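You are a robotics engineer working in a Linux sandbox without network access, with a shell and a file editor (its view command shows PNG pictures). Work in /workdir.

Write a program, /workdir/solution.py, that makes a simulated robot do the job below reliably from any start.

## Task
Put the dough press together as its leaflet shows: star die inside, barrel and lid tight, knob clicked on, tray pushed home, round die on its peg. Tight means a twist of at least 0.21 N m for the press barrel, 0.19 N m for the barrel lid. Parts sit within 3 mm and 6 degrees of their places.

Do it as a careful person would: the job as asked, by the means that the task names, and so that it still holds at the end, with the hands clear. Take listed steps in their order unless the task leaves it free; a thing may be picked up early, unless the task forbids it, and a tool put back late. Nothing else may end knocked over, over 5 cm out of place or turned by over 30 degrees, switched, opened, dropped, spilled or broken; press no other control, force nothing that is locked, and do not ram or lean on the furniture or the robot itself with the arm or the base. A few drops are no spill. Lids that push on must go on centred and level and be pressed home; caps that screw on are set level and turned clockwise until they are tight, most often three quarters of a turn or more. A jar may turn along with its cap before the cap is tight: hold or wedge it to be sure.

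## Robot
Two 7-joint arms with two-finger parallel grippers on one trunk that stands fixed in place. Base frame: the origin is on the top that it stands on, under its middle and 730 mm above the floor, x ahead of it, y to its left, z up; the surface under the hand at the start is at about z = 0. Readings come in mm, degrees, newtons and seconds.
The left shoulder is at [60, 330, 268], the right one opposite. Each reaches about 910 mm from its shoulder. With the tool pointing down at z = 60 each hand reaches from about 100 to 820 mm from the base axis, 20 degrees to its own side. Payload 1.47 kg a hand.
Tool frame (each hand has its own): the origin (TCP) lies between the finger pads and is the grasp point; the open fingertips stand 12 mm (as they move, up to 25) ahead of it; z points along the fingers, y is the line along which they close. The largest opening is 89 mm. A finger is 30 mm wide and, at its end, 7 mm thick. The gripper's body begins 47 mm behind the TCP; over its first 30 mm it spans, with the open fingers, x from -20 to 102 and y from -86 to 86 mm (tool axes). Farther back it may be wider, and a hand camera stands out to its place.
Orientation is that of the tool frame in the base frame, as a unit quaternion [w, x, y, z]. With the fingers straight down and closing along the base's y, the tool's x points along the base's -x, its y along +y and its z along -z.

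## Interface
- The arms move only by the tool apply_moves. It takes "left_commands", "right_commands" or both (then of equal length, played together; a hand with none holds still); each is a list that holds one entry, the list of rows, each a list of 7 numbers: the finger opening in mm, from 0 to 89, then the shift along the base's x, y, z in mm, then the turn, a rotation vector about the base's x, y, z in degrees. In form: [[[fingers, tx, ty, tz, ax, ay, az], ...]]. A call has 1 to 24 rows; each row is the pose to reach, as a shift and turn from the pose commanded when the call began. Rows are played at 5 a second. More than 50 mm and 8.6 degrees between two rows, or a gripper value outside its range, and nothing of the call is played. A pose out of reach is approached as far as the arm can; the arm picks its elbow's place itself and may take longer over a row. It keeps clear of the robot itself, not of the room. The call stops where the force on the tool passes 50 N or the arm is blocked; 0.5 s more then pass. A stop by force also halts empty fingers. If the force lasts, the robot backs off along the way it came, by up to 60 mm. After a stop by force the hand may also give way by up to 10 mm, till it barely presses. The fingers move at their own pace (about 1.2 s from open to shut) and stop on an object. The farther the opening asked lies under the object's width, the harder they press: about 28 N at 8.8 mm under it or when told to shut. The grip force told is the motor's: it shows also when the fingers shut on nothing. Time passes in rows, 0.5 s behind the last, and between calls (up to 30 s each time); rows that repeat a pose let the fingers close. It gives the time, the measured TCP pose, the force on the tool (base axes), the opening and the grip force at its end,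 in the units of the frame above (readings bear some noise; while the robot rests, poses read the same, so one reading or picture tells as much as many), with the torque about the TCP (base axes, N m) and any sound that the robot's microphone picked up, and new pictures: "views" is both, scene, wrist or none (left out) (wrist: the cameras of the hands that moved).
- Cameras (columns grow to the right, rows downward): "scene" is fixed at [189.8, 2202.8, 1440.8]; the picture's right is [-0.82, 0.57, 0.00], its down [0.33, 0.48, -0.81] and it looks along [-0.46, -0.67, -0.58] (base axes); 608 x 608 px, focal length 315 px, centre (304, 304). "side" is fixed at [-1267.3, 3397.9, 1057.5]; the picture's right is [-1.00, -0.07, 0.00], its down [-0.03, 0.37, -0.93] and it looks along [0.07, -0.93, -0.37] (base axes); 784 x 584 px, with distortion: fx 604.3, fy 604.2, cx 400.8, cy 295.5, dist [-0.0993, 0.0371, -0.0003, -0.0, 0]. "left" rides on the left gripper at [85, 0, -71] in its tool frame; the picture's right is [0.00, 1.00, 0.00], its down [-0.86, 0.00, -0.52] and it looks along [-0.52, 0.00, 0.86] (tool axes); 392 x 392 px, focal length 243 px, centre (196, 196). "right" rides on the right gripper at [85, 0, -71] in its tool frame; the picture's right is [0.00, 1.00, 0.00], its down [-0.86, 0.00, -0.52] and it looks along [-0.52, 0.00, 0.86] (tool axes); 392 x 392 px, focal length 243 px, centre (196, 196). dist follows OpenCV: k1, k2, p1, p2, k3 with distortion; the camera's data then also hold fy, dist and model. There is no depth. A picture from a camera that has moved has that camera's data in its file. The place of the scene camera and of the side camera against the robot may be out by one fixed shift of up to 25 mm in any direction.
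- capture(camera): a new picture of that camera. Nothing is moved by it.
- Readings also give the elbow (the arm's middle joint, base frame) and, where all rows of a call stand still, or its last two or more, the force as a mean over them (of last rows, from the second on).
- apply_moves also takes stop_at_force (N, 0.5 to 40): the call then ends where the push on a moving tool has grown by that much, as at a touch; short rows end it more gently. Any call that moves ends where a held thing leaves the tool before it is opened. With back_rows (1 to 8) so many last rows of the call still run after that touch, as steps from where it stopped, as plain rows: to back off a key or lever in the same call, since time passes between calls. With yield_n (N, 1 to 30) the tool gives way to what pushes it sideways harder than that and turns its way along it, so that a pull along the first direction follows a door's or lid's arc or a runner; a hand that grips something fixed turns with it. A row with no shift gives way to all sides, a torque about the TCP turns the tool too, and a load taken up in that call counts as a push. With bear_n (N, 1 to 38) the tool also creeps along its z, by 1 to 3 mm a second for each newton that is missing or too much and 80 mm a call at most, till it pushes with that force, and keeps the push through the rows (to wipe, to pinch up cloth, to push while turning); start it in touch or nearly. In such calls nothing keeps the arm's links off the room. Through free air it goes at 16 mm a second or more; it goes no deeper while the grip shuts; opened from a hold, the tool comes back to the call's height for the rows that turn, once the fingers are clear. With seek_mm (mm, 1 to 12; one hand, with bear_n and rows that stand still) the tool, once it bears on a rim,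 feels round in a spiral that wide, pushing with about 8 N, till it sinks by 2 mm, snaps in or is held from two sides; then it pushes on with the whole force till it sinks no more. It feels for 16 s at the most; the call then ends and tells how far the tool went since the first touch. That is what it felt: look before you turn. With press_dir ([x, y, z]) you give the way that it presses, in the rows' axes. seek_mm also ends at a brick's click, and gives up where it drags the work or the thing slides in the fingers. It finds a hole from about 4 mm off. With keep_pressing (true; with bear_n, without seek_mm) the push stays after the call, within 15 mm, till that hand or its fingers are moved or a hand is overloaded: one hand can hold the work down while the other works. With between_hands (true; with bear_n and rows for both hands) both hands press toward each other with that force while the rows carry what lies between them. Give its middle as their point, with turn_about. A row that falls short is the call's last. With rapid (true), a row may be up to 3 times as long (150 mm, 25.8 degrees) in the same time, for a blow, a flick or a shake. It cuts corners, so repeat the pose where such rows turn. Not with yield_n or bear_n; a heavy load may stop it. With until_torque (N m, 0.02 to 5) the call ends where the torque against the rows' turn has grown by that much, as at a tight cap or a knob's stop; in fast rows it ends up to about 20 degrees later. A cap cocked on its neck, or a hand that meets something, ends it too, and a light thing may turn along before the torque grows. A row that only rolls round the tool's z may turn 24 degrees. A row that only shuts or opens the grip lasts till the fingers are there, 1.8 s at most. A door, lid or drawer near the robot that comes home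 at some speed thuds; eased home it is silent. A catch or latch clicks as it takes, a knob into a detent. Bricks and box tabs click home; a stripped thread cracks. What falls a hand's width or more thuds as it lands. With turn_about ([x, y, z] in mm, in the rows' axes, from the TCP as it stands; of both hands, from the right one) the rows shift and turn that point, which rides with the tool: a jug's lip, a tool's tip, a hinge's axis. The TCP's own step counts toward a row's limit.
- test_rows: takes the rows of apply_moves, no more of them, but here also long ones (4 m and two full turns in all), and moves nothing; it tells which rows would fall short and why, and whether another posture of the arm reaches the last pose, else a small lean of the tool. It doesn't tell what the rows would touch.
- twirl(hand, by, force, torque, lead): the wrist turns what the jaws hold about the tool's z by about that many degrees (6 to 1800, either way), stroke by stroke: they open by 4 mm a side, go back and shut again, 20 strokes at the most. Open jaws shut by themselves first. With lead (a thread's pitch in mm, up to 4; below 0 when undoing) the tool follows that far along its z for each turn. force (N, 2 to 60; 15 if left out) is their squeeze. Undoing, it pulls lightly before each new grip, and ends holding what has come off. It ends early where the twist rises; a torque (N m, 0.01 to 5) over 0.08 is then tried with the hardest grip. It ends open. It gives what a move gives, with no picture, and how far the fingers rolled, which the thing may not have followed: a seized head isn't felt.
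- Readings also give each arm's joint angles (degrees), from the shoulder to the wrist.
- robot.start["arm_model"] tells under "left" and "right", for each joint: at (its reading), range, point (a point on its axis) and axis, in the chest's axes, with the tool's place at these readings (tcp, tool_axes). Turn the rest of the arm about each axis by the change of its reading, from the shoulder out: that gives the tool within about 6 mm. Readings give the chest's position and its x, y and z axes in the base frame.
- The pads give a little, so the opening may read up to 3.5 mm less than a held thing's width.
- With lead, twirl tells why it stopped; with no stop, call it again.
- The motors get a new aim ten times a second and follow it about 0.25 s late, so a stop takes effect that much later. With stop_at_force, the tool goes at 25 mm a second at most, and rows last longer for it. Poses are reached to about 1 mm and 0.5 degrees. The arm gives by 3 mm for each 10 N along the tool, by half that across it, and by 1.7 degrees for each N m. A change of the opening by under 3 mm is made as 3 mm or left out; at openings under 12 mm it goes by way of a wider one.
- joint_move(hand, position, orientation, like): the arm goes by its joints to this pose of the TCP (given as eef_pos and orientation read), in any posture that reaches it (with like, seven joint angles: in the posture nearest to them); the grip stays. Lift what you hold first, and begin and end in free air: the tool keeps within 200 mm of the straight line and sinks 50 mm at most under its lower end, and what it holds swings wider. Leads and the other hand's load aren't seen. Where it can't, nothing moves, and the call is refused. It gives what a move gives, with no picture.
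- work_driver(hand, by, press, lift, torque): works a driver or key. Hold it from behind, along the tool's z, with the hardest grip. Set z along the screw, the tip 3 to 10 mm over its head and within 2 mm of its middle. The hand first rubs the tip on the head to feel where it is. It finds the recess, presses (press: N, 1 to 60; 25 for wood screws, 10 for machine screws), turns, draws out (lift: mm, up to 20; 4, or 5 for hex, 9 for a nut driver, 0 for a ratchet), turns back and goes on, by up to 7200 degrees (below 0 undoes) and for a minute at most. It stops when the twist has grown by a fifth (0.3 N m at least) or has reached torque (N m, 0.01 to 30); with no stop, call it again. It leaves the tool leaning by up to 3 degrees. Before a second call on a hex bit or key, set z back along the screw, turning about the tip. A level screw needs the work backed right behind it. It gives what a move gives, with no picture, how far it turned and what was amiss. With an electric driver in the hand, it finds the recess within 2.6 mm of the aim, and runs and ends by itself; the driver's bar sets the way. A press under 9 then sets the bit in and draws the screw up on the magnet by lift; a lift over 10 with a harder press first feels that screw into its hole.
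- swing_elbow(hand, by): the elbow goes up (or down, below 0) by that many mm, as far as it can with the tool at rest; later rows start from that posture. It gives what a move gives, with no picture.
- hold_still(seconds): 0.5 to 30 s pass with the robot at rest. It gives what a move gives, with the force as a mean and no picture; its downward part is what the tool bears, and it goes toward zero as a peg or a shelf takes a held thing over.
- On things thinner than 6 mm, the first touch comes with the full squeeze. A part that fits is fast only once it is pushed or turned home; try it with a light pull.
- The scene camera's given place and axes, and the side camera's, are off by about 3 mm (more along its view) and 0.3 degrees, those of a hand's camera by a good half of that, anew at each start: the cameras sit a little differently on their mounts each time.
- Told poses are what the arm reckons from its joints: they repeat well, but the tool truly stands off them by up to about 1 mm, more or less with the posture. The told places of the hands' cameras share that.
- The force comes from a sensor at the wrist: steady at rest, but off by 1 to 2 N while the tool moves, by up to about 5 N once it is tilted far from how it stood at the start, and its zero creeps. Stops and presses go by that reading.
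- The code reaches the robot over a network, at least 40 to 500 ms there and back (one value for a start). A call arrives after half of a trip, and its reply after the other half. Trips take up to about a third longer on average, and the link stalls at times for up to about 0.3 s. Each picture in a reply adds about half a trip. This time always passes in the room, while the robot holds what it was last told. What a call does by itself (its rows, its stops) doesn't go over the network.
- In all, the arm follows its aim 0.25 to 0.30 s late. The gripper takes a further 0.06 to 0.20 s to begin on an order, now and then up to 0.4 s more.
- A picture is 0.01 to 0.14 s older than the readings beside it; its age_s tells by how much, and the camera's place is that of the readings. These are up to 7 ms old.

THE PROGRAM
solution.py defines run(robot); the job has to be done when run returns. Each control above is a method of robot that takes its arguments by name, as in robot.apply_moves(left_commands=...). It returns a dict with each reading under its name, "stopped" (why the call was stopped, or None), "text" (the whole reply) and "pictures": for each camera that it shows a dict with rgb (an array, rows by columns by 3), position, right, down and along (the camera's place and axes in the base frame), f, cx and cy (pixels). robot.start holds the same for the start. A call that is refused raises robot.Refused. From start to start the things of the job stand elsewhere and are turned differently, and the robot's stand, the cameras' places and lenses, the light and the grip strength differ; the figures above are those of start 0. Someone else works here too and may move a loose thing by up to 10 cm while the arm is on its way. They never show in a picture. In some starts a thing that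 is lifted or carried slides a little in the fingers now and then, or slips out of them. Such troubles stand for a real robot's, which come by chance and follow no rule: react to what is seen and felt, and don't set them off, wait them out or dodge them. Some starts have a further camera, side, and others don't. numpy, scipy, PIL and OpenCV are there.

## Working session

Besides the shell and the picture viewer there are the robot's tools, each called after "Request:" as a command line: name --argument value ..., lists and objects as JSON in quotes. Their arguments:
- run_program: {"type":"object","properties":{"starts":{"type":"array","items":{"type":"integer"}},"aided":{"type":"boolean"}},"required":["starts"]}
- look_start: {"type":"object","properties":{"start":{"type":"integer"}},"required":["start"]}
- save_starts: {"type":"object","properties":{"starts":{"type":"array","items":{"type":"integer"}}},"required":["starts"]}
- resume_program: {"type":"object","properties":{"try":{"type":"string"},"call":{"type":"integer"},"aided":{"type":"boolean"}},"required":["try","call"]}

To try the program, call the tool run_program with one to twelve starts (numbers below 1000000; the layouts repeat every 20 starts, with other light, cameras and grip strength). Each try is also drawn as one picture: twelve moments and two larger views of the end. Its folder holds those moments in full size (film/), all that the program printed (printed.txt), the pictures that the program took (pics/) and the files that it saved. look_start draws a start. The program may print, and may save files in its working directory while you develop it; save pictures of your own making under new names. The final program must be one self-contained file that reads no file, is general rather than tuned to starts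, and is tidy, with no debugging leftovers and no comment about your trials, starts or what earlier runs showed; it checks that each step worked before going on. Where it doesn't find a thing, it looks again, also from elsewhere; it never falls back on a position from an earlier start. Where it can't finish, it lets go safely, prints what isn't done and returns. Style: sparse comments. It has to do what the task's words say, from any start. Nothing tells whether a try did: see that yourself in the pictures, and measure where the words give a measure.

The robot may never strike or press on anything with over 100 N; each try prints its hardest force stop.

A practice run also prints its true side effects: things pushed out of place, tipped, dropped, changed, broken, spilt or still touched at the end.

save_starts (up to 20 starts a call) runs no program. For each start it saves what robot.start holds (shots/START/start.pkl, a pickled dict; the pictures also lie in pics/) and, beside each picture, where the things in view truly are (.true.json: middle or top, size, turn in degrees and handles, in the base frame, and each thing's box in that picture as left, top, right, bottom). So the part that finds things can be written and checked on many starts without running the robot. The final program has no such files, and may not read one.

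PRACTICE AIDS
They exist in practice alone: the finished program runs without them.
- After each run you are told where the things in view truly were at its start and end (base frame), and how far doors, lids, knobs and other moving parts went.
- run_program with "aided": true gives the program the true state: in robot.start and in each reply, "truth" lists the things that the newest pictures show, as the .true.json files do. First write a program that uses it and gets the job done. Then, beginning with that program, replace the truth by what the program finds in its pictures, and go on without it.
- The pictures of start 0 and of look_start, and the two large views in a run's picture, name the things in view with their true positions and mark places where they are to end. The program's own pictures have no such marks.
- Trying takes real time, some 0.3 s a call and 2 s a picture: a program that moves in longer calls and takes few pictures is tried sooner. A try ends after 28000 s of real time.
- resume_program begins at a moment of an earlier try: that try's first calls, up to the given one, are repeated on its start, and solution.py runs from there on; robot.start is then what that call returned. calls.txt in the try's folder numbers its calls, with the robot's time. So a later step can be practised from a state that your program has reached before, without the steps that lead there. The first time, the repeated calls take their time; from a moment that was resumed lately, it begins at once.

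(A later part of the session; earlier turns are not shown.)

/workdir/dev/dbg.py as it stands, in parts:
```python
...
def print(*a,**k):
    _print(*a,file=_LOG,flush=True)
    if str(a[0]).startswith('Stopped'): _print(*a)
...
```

View /workdir/dev/sheet_die44b.png

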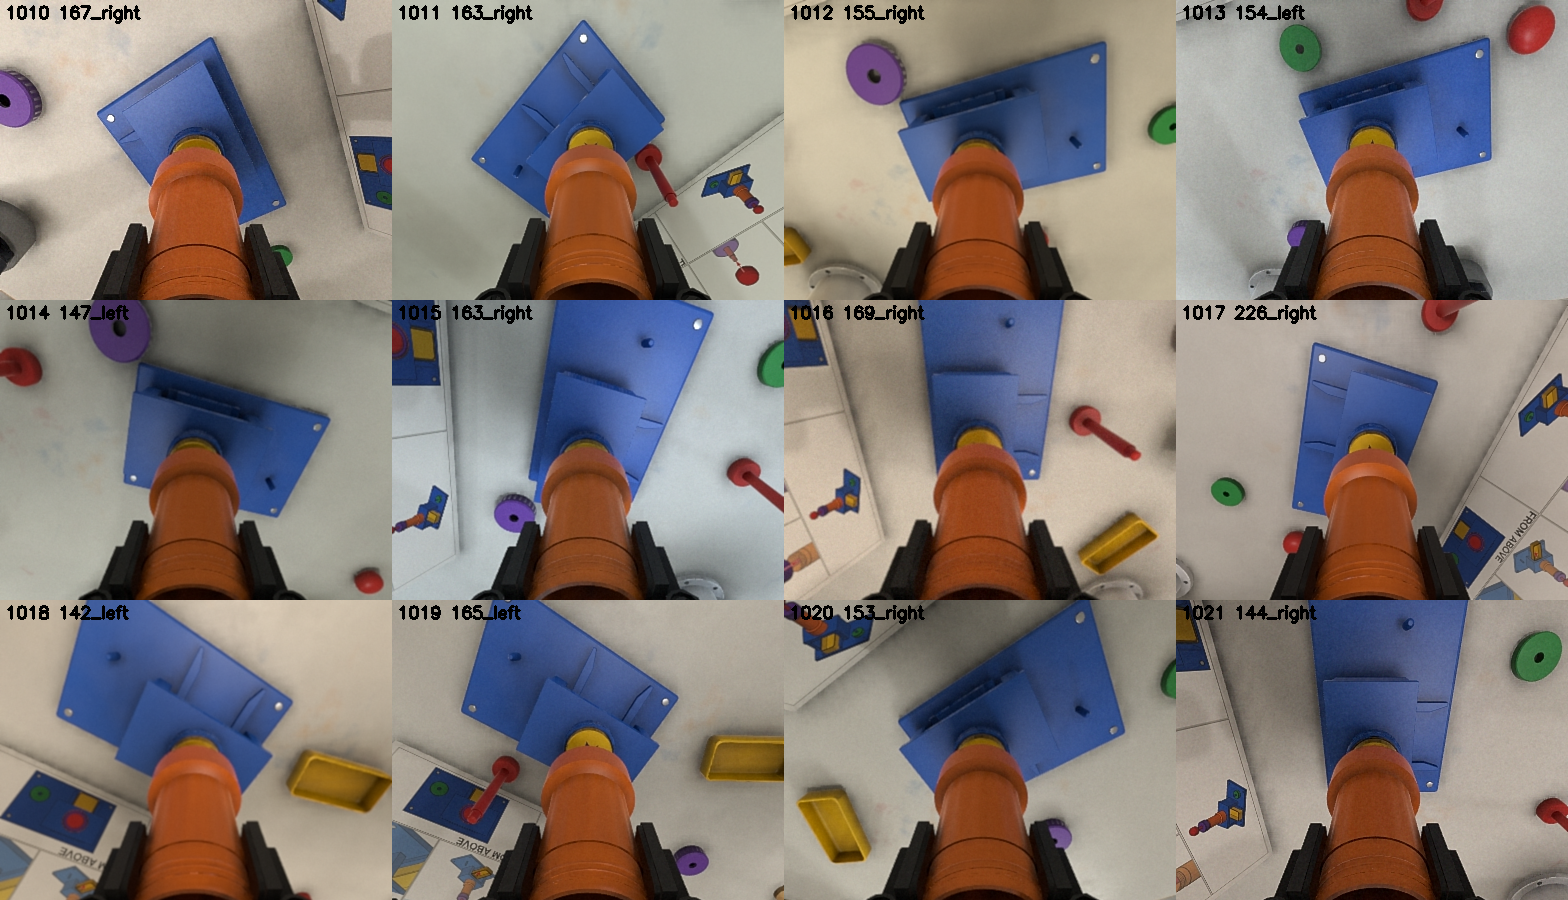

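View /workdir/dev/sheet44_a.png

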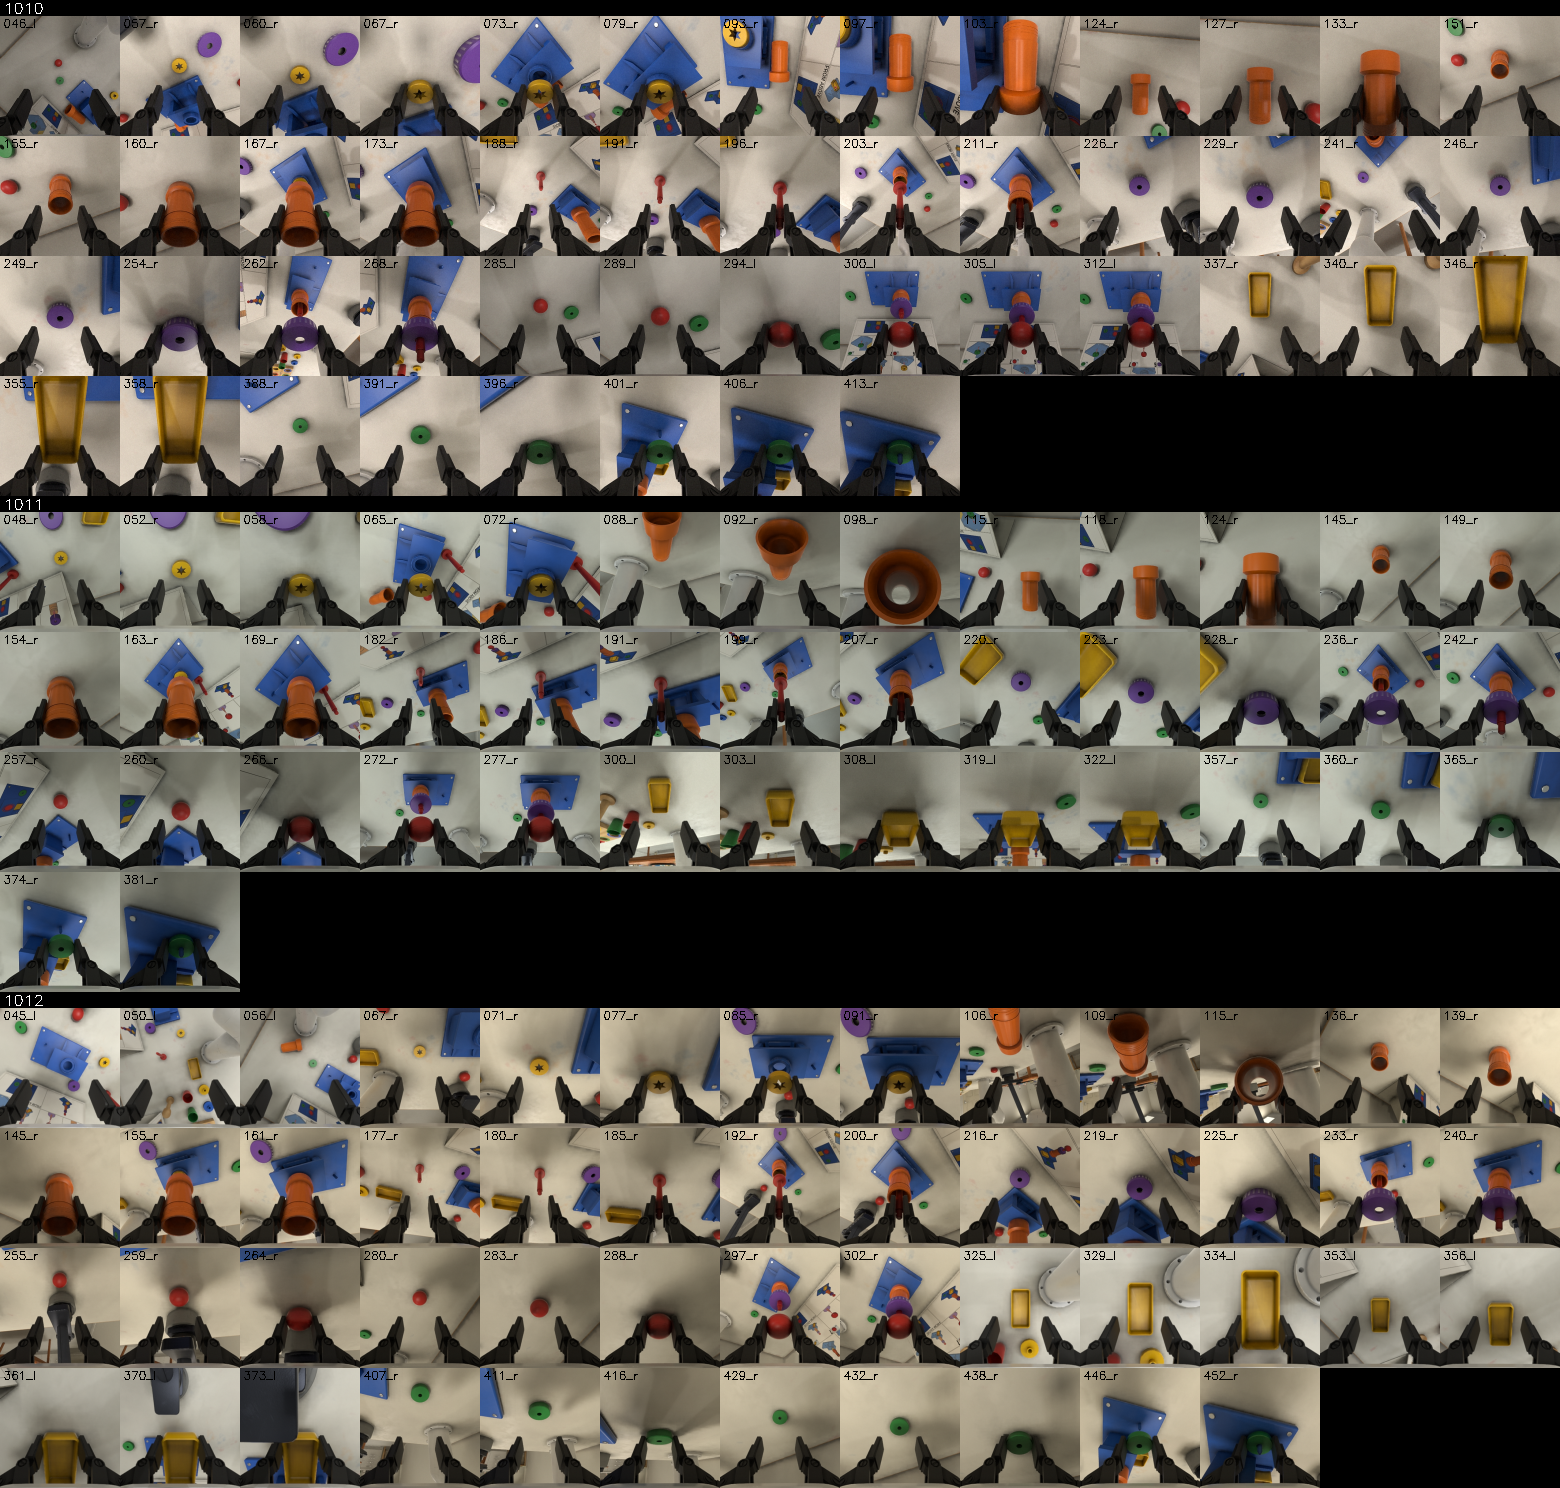

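View /workdir/dev/sheet44_b.png

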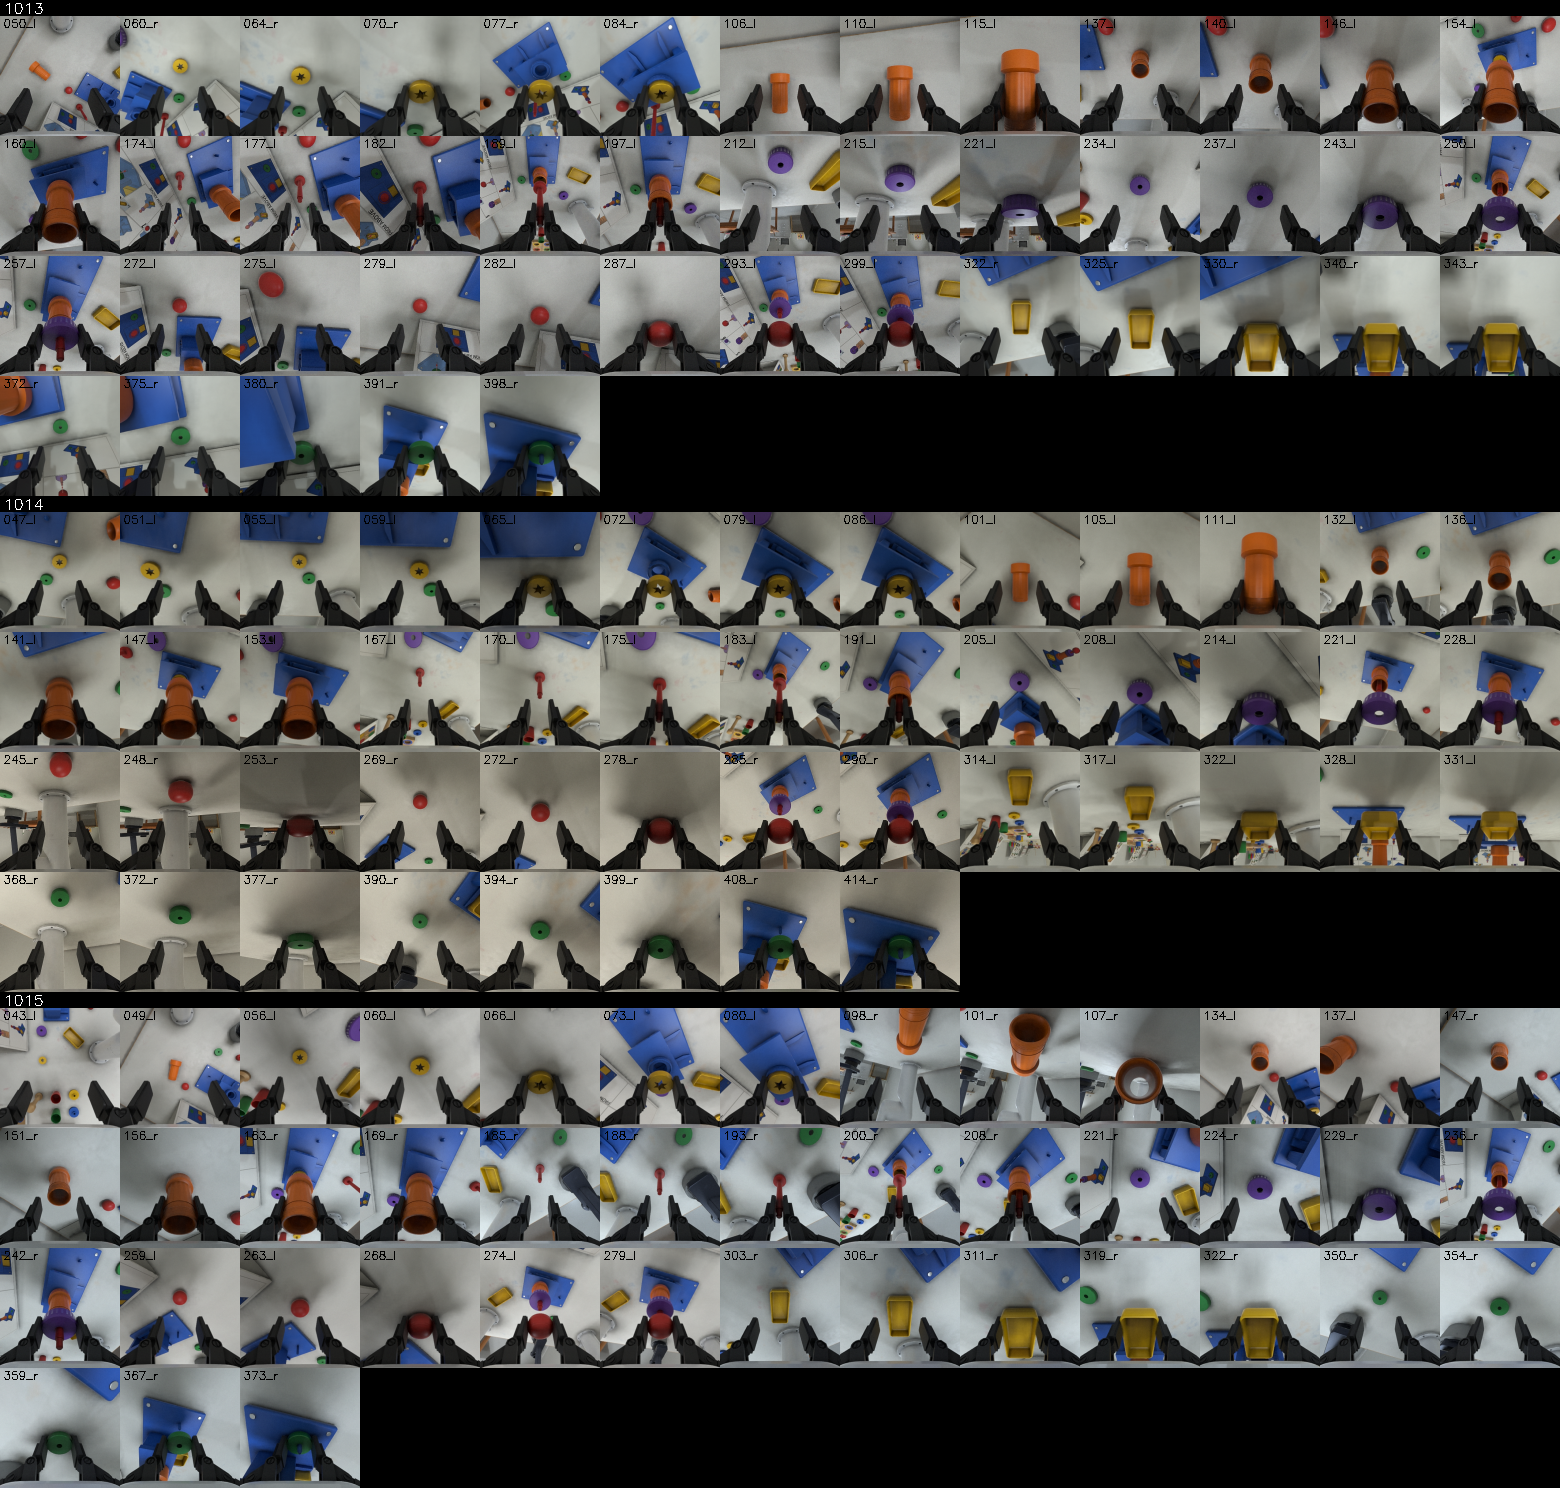

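View /workdir/dev/sheet44_c.png

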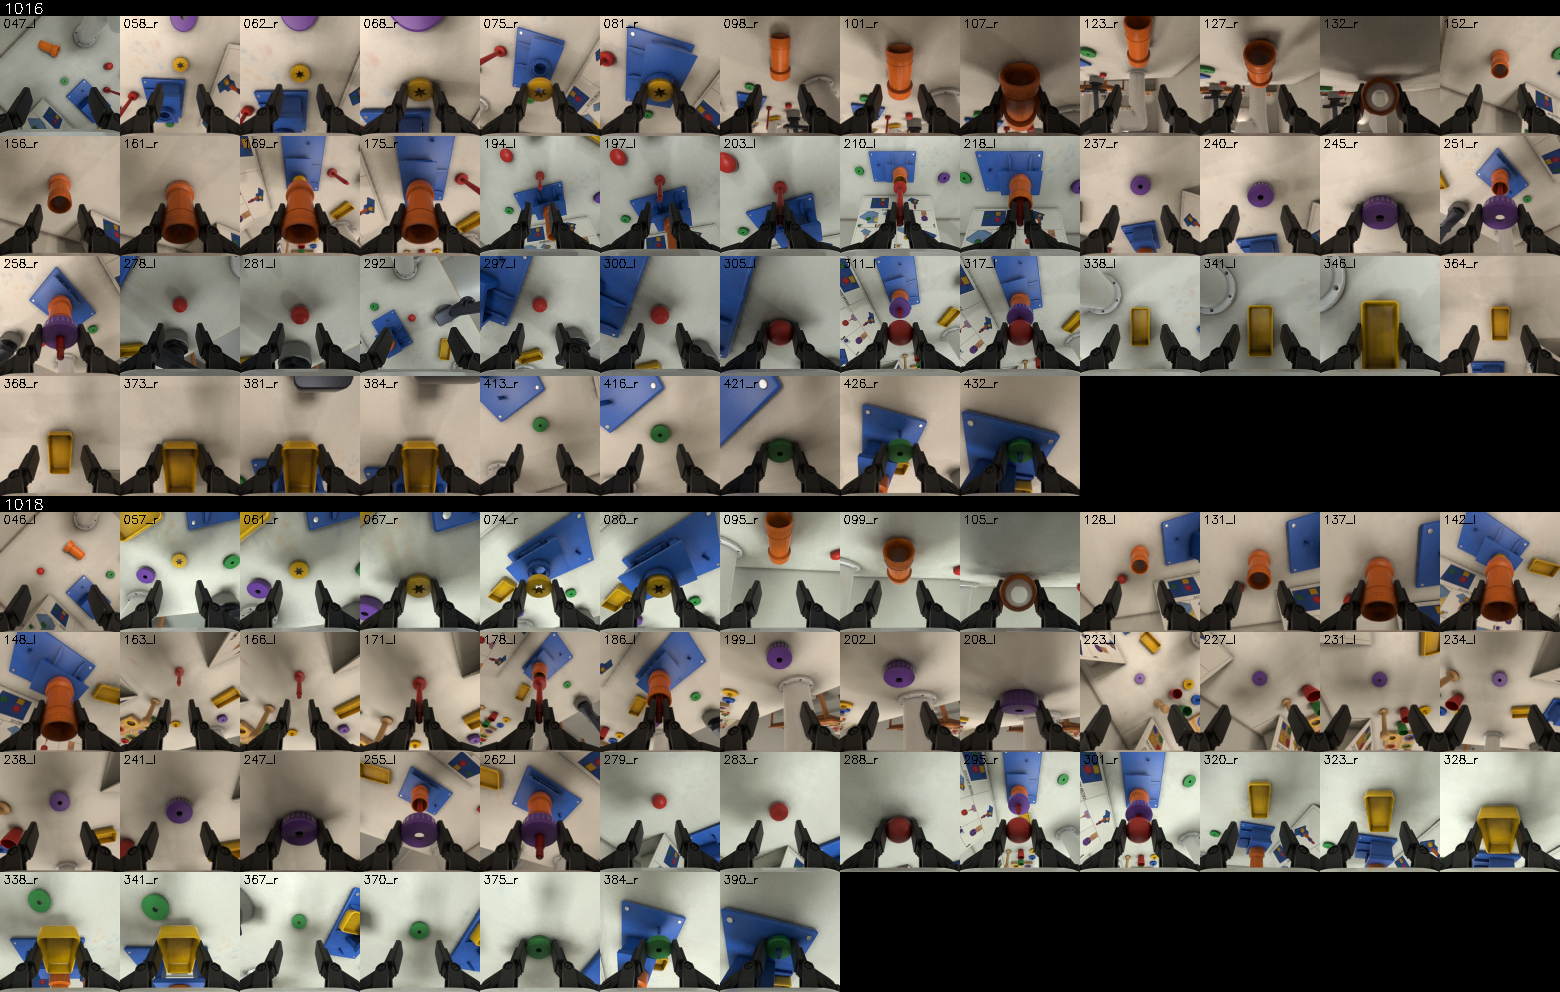

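View /workdir/dev/sheet44_d.png

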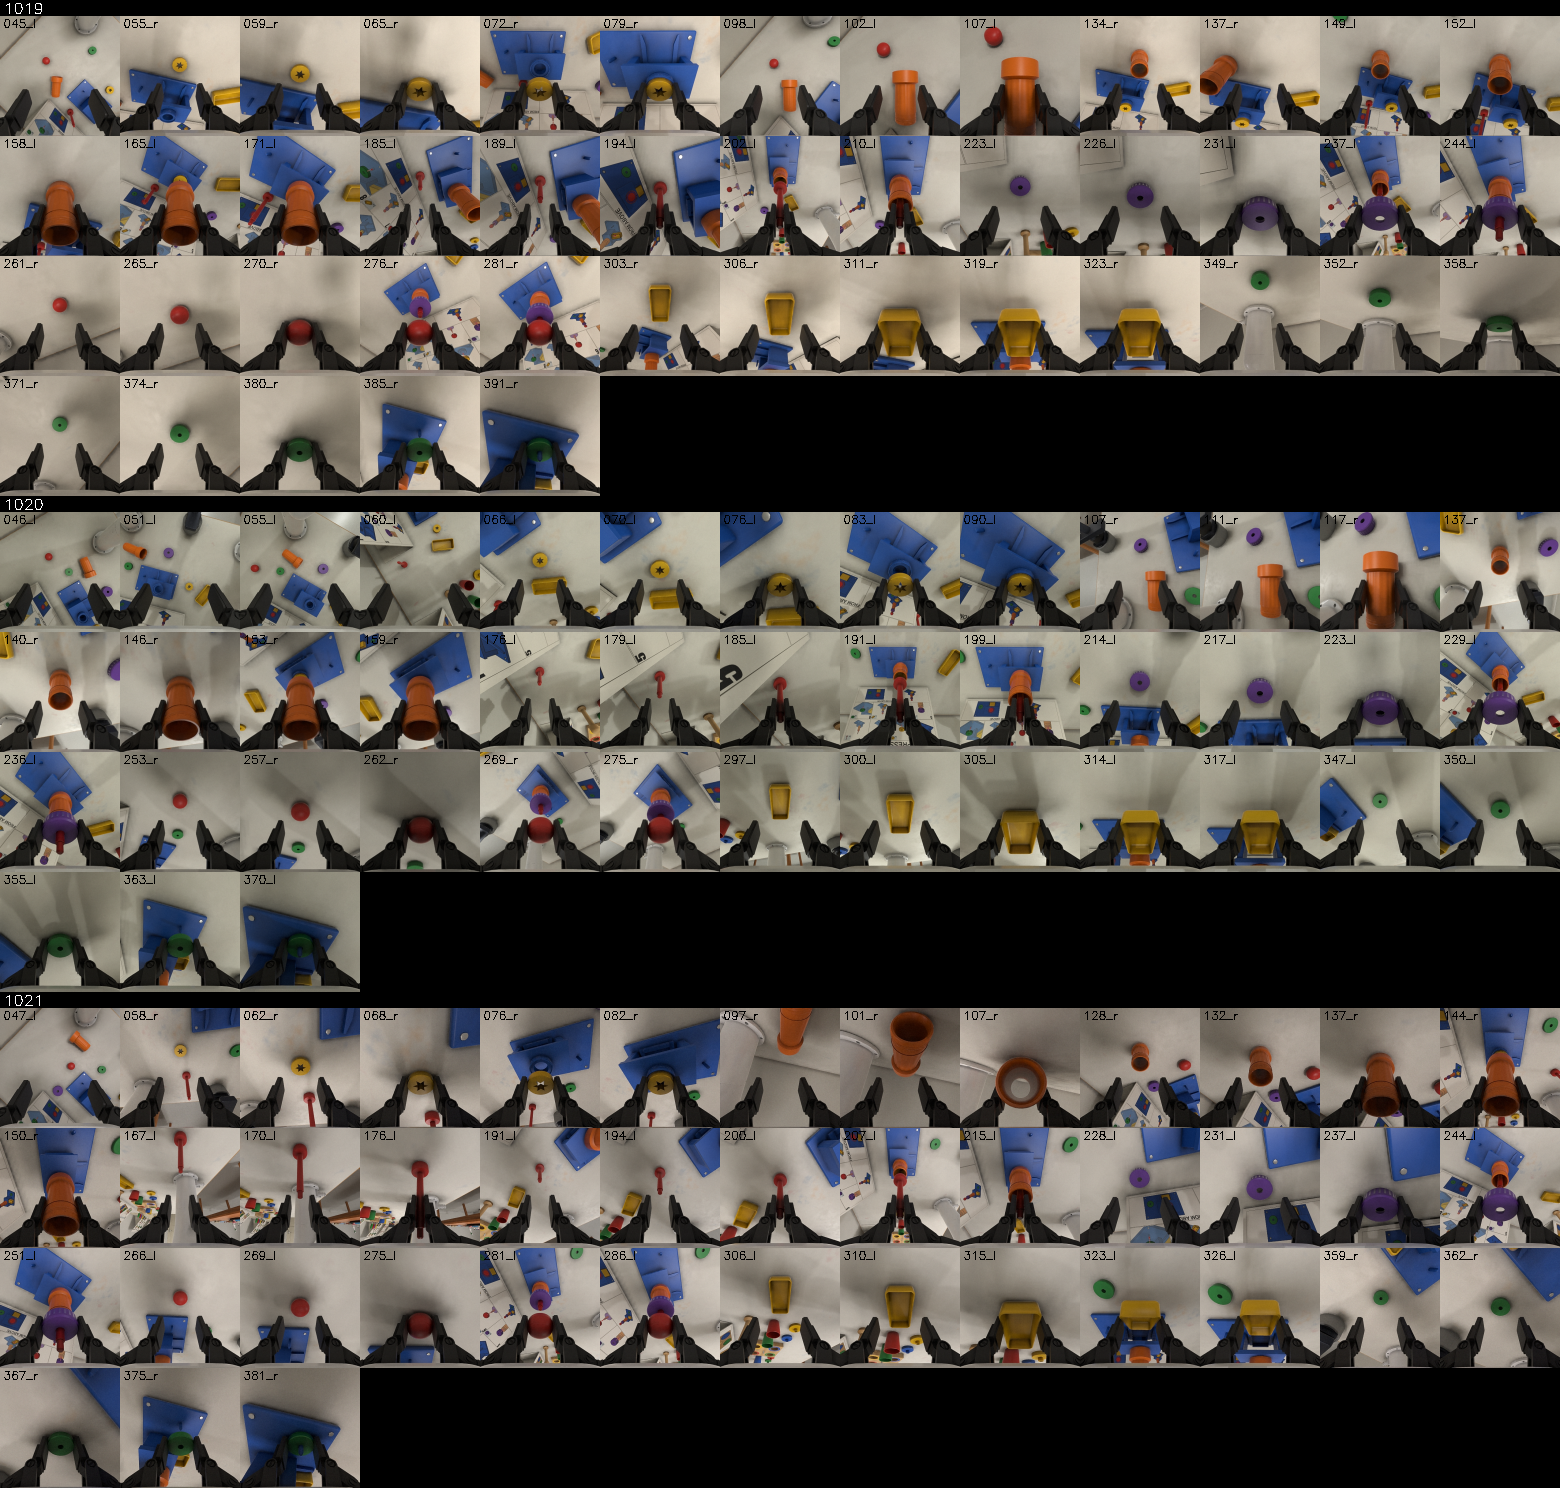

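```bash
cd /workdir && sed -n 1420,1468p solution.py; sed -n 1292,1303p solution.py; python3 - <<'E'
import glob,os
for s,lo,hi in ((1010,222,256),(1016,275,307),(1018,197,225),(1017,84,107)):
    d=f'runs/044_start{s}'
    pics=[int(os.path.basename(p).split('_')[0]) for p in sorted(glob.glob(d+'/pics/*.png')) if ('left' in p or 'right' in p) and not os.path.basename(p).startswith('000')]
    calls=[l.split() for l in open(d+'/calls.txt')]
    caps=[i for i,c in enumerate(calls) if c[3]=='capture']
    m=dict(zip(caps,pics))
    idx=[i for i in caps if lo<=m[i]<=hi]
    print(s,len(caps),len(pics),' '.join((f'[pic{m[i]}]' if i in m else calls[i][3][:5]+'@'+calls[i][1]) for i in range(idx[0],idx[-1]+1)))
E
```

```text
    def close_on(self, hand, goal, grasp):
        """Move in to the goal and shut the fingers. Returns whether they now hold something of the right width."""
        if self.touch(hand, goal, 8, 5):
            return False
        self.grip(hand, grasp.width - GRIP)
        return abs(self.width(hand) - grasp.width + 1.5) < 4

    def pick(self, name, grasps, afterwards):
        """Take the part by one of these grasps and lift it. Returns the hand, or None if it must be sought anew."""
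        part, bench = PARTS[name], self.bench
        hand, grasp, q = self.choose(name, grasps, afterwards)
        self.travel(hand, q, grasp.opening)
        if not self.still_there(hand, name):
            return None
        self.go(hand, (bench.parts[name] * grasp).shifted(55 * Z))
        if not self.still_there(hand, name):
            return None
        pose = bench.parts[name]
        self.go(hand, (pose * grasp).shifted(50 * Z))
        view = self.close_on(hand, pose * grasp, grasp) and self.look(hand)
        if not view or bare_share(view, part, pose) > 0.6:
            self.grip(hand, grasp.opening + 6)
            self.go(hand, (pose * grasp).shifted(55 * Z))
            bench.forget(name)
            self.whim += 2
            return None
        held = view.tool.inverse() * bench.parts.pop(name)
        held.p[1] = grasp.inverse().p[1]
        sag = None if name == PLUNGER else fit_slide(view, part, view.tool * held)
        self.load[hand] = Load(name, held, self.width(hand), settled(name, pose), sag)
        if self.touch(hand, self.aim[hand].shifted(10 * Z), 12, 5):
            self.let_go(hand, pose)
            self.rise(hand)
            raise Trouble(f"the {name} was stuck")
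        self.rise(hand)
        return hand

    def check_hold(self, hand):
        """See whether the part has slid in the fingers since it was taken, and allow for it."""
        load, view = self.load[hand], self.look(hand)
        sag = None if load.sag is None else fit_slide(view, PARTS[load.name], view.tool * load.held)
        if sag is not None and abs(sag - load.sag) > 2:
            load.held = load.held.shifted((load.sag - sag) * view.tool.R[2])

    def let_go(self, hand, pose):
        """Open the fingers and leave the part in this pose."""
        load, self.load[hand] = self.load[hand], None
        self.bench.parts[load.name], self.doubt[load.name] = pose, 3.0
        self.grip(hand, max(load.width + 14, 30))
    def still_there(self, hand, name):
        """Look again; whether the part is about where it was."""
        before, view = self.bench.parts[name], self.look(hand)
        self.doubt[name] += 2
        if name not in self.note(view) and bare_share(view, PARTS[name], before) > 0.55:
            self.bench.forget(name)
            return False
        now = self.bench.parts[name]
        if abs(now.tilt - before.tilt) > 30:
            self.bench.forget(name, now.p)
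        return norm(now.p - before.p) < 10 and norm(rotvec(now.R @ before.R.T)) < 10

1010 55 55 [pic226] apply@380.4 hold_@381.5 [pic229] apply@382.8 apply@385.7 apply@387.1 apply@388.8 apply@390.2 joint@391.9 joint@393.3 joint@394.9 apply@396.4 hold_@397.5 [pic241] apply@399.8 joint@400.8 joint@402.5 hold_@403.6 [pic246] apply@406.9 hold_@408.0 [pic249] apply@409.3 apply@412.1 apply@413.8 hold_@414.9 [pic254]
1016 56 56 [pic278] apply@608.8 hold_@610.2 [pic281] apply@612.4 apply@615.7 apply@617.7 apply@619.7 apply@621.5 joint@623.8 joint@625.9 joint@628.7 apply@630.7 hold_@632.2 [pic292] apply@635.4 joint@638.2 hold_@639.8 [pic297] apply@644.2 hold_@645.7 [pic300] apply@648.0 apply@651.5 apply@653.7 hold_@655.2 [pic305]
1018 54 54 [pic199] apply@371.3 hold_@372.6 [pic202] apply@374.4 apply@377.4 apply@379.2 hold_@380.5 [pic208] apply@382.4 apply@384.1 joint@389.4 joint@391.0 apply@394.5 apply@396.9 hold_@399.6 apply@401.2 joint@402.7 joint@404.4 joint@406.2 apply@408.2 hold_@409.5 [pic223]
1017 68 68 [pic86] apply@117.2 hold_@118.3 [pic90] apply@119.6 apply@122.7 apply@124.3 hold_@125.5 [pic96] apply@127.0 apply@128.5 hold_@131.1 apply@132.5 joint@133.8 apply@135.7 hold_@136.8 [pic105]
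```

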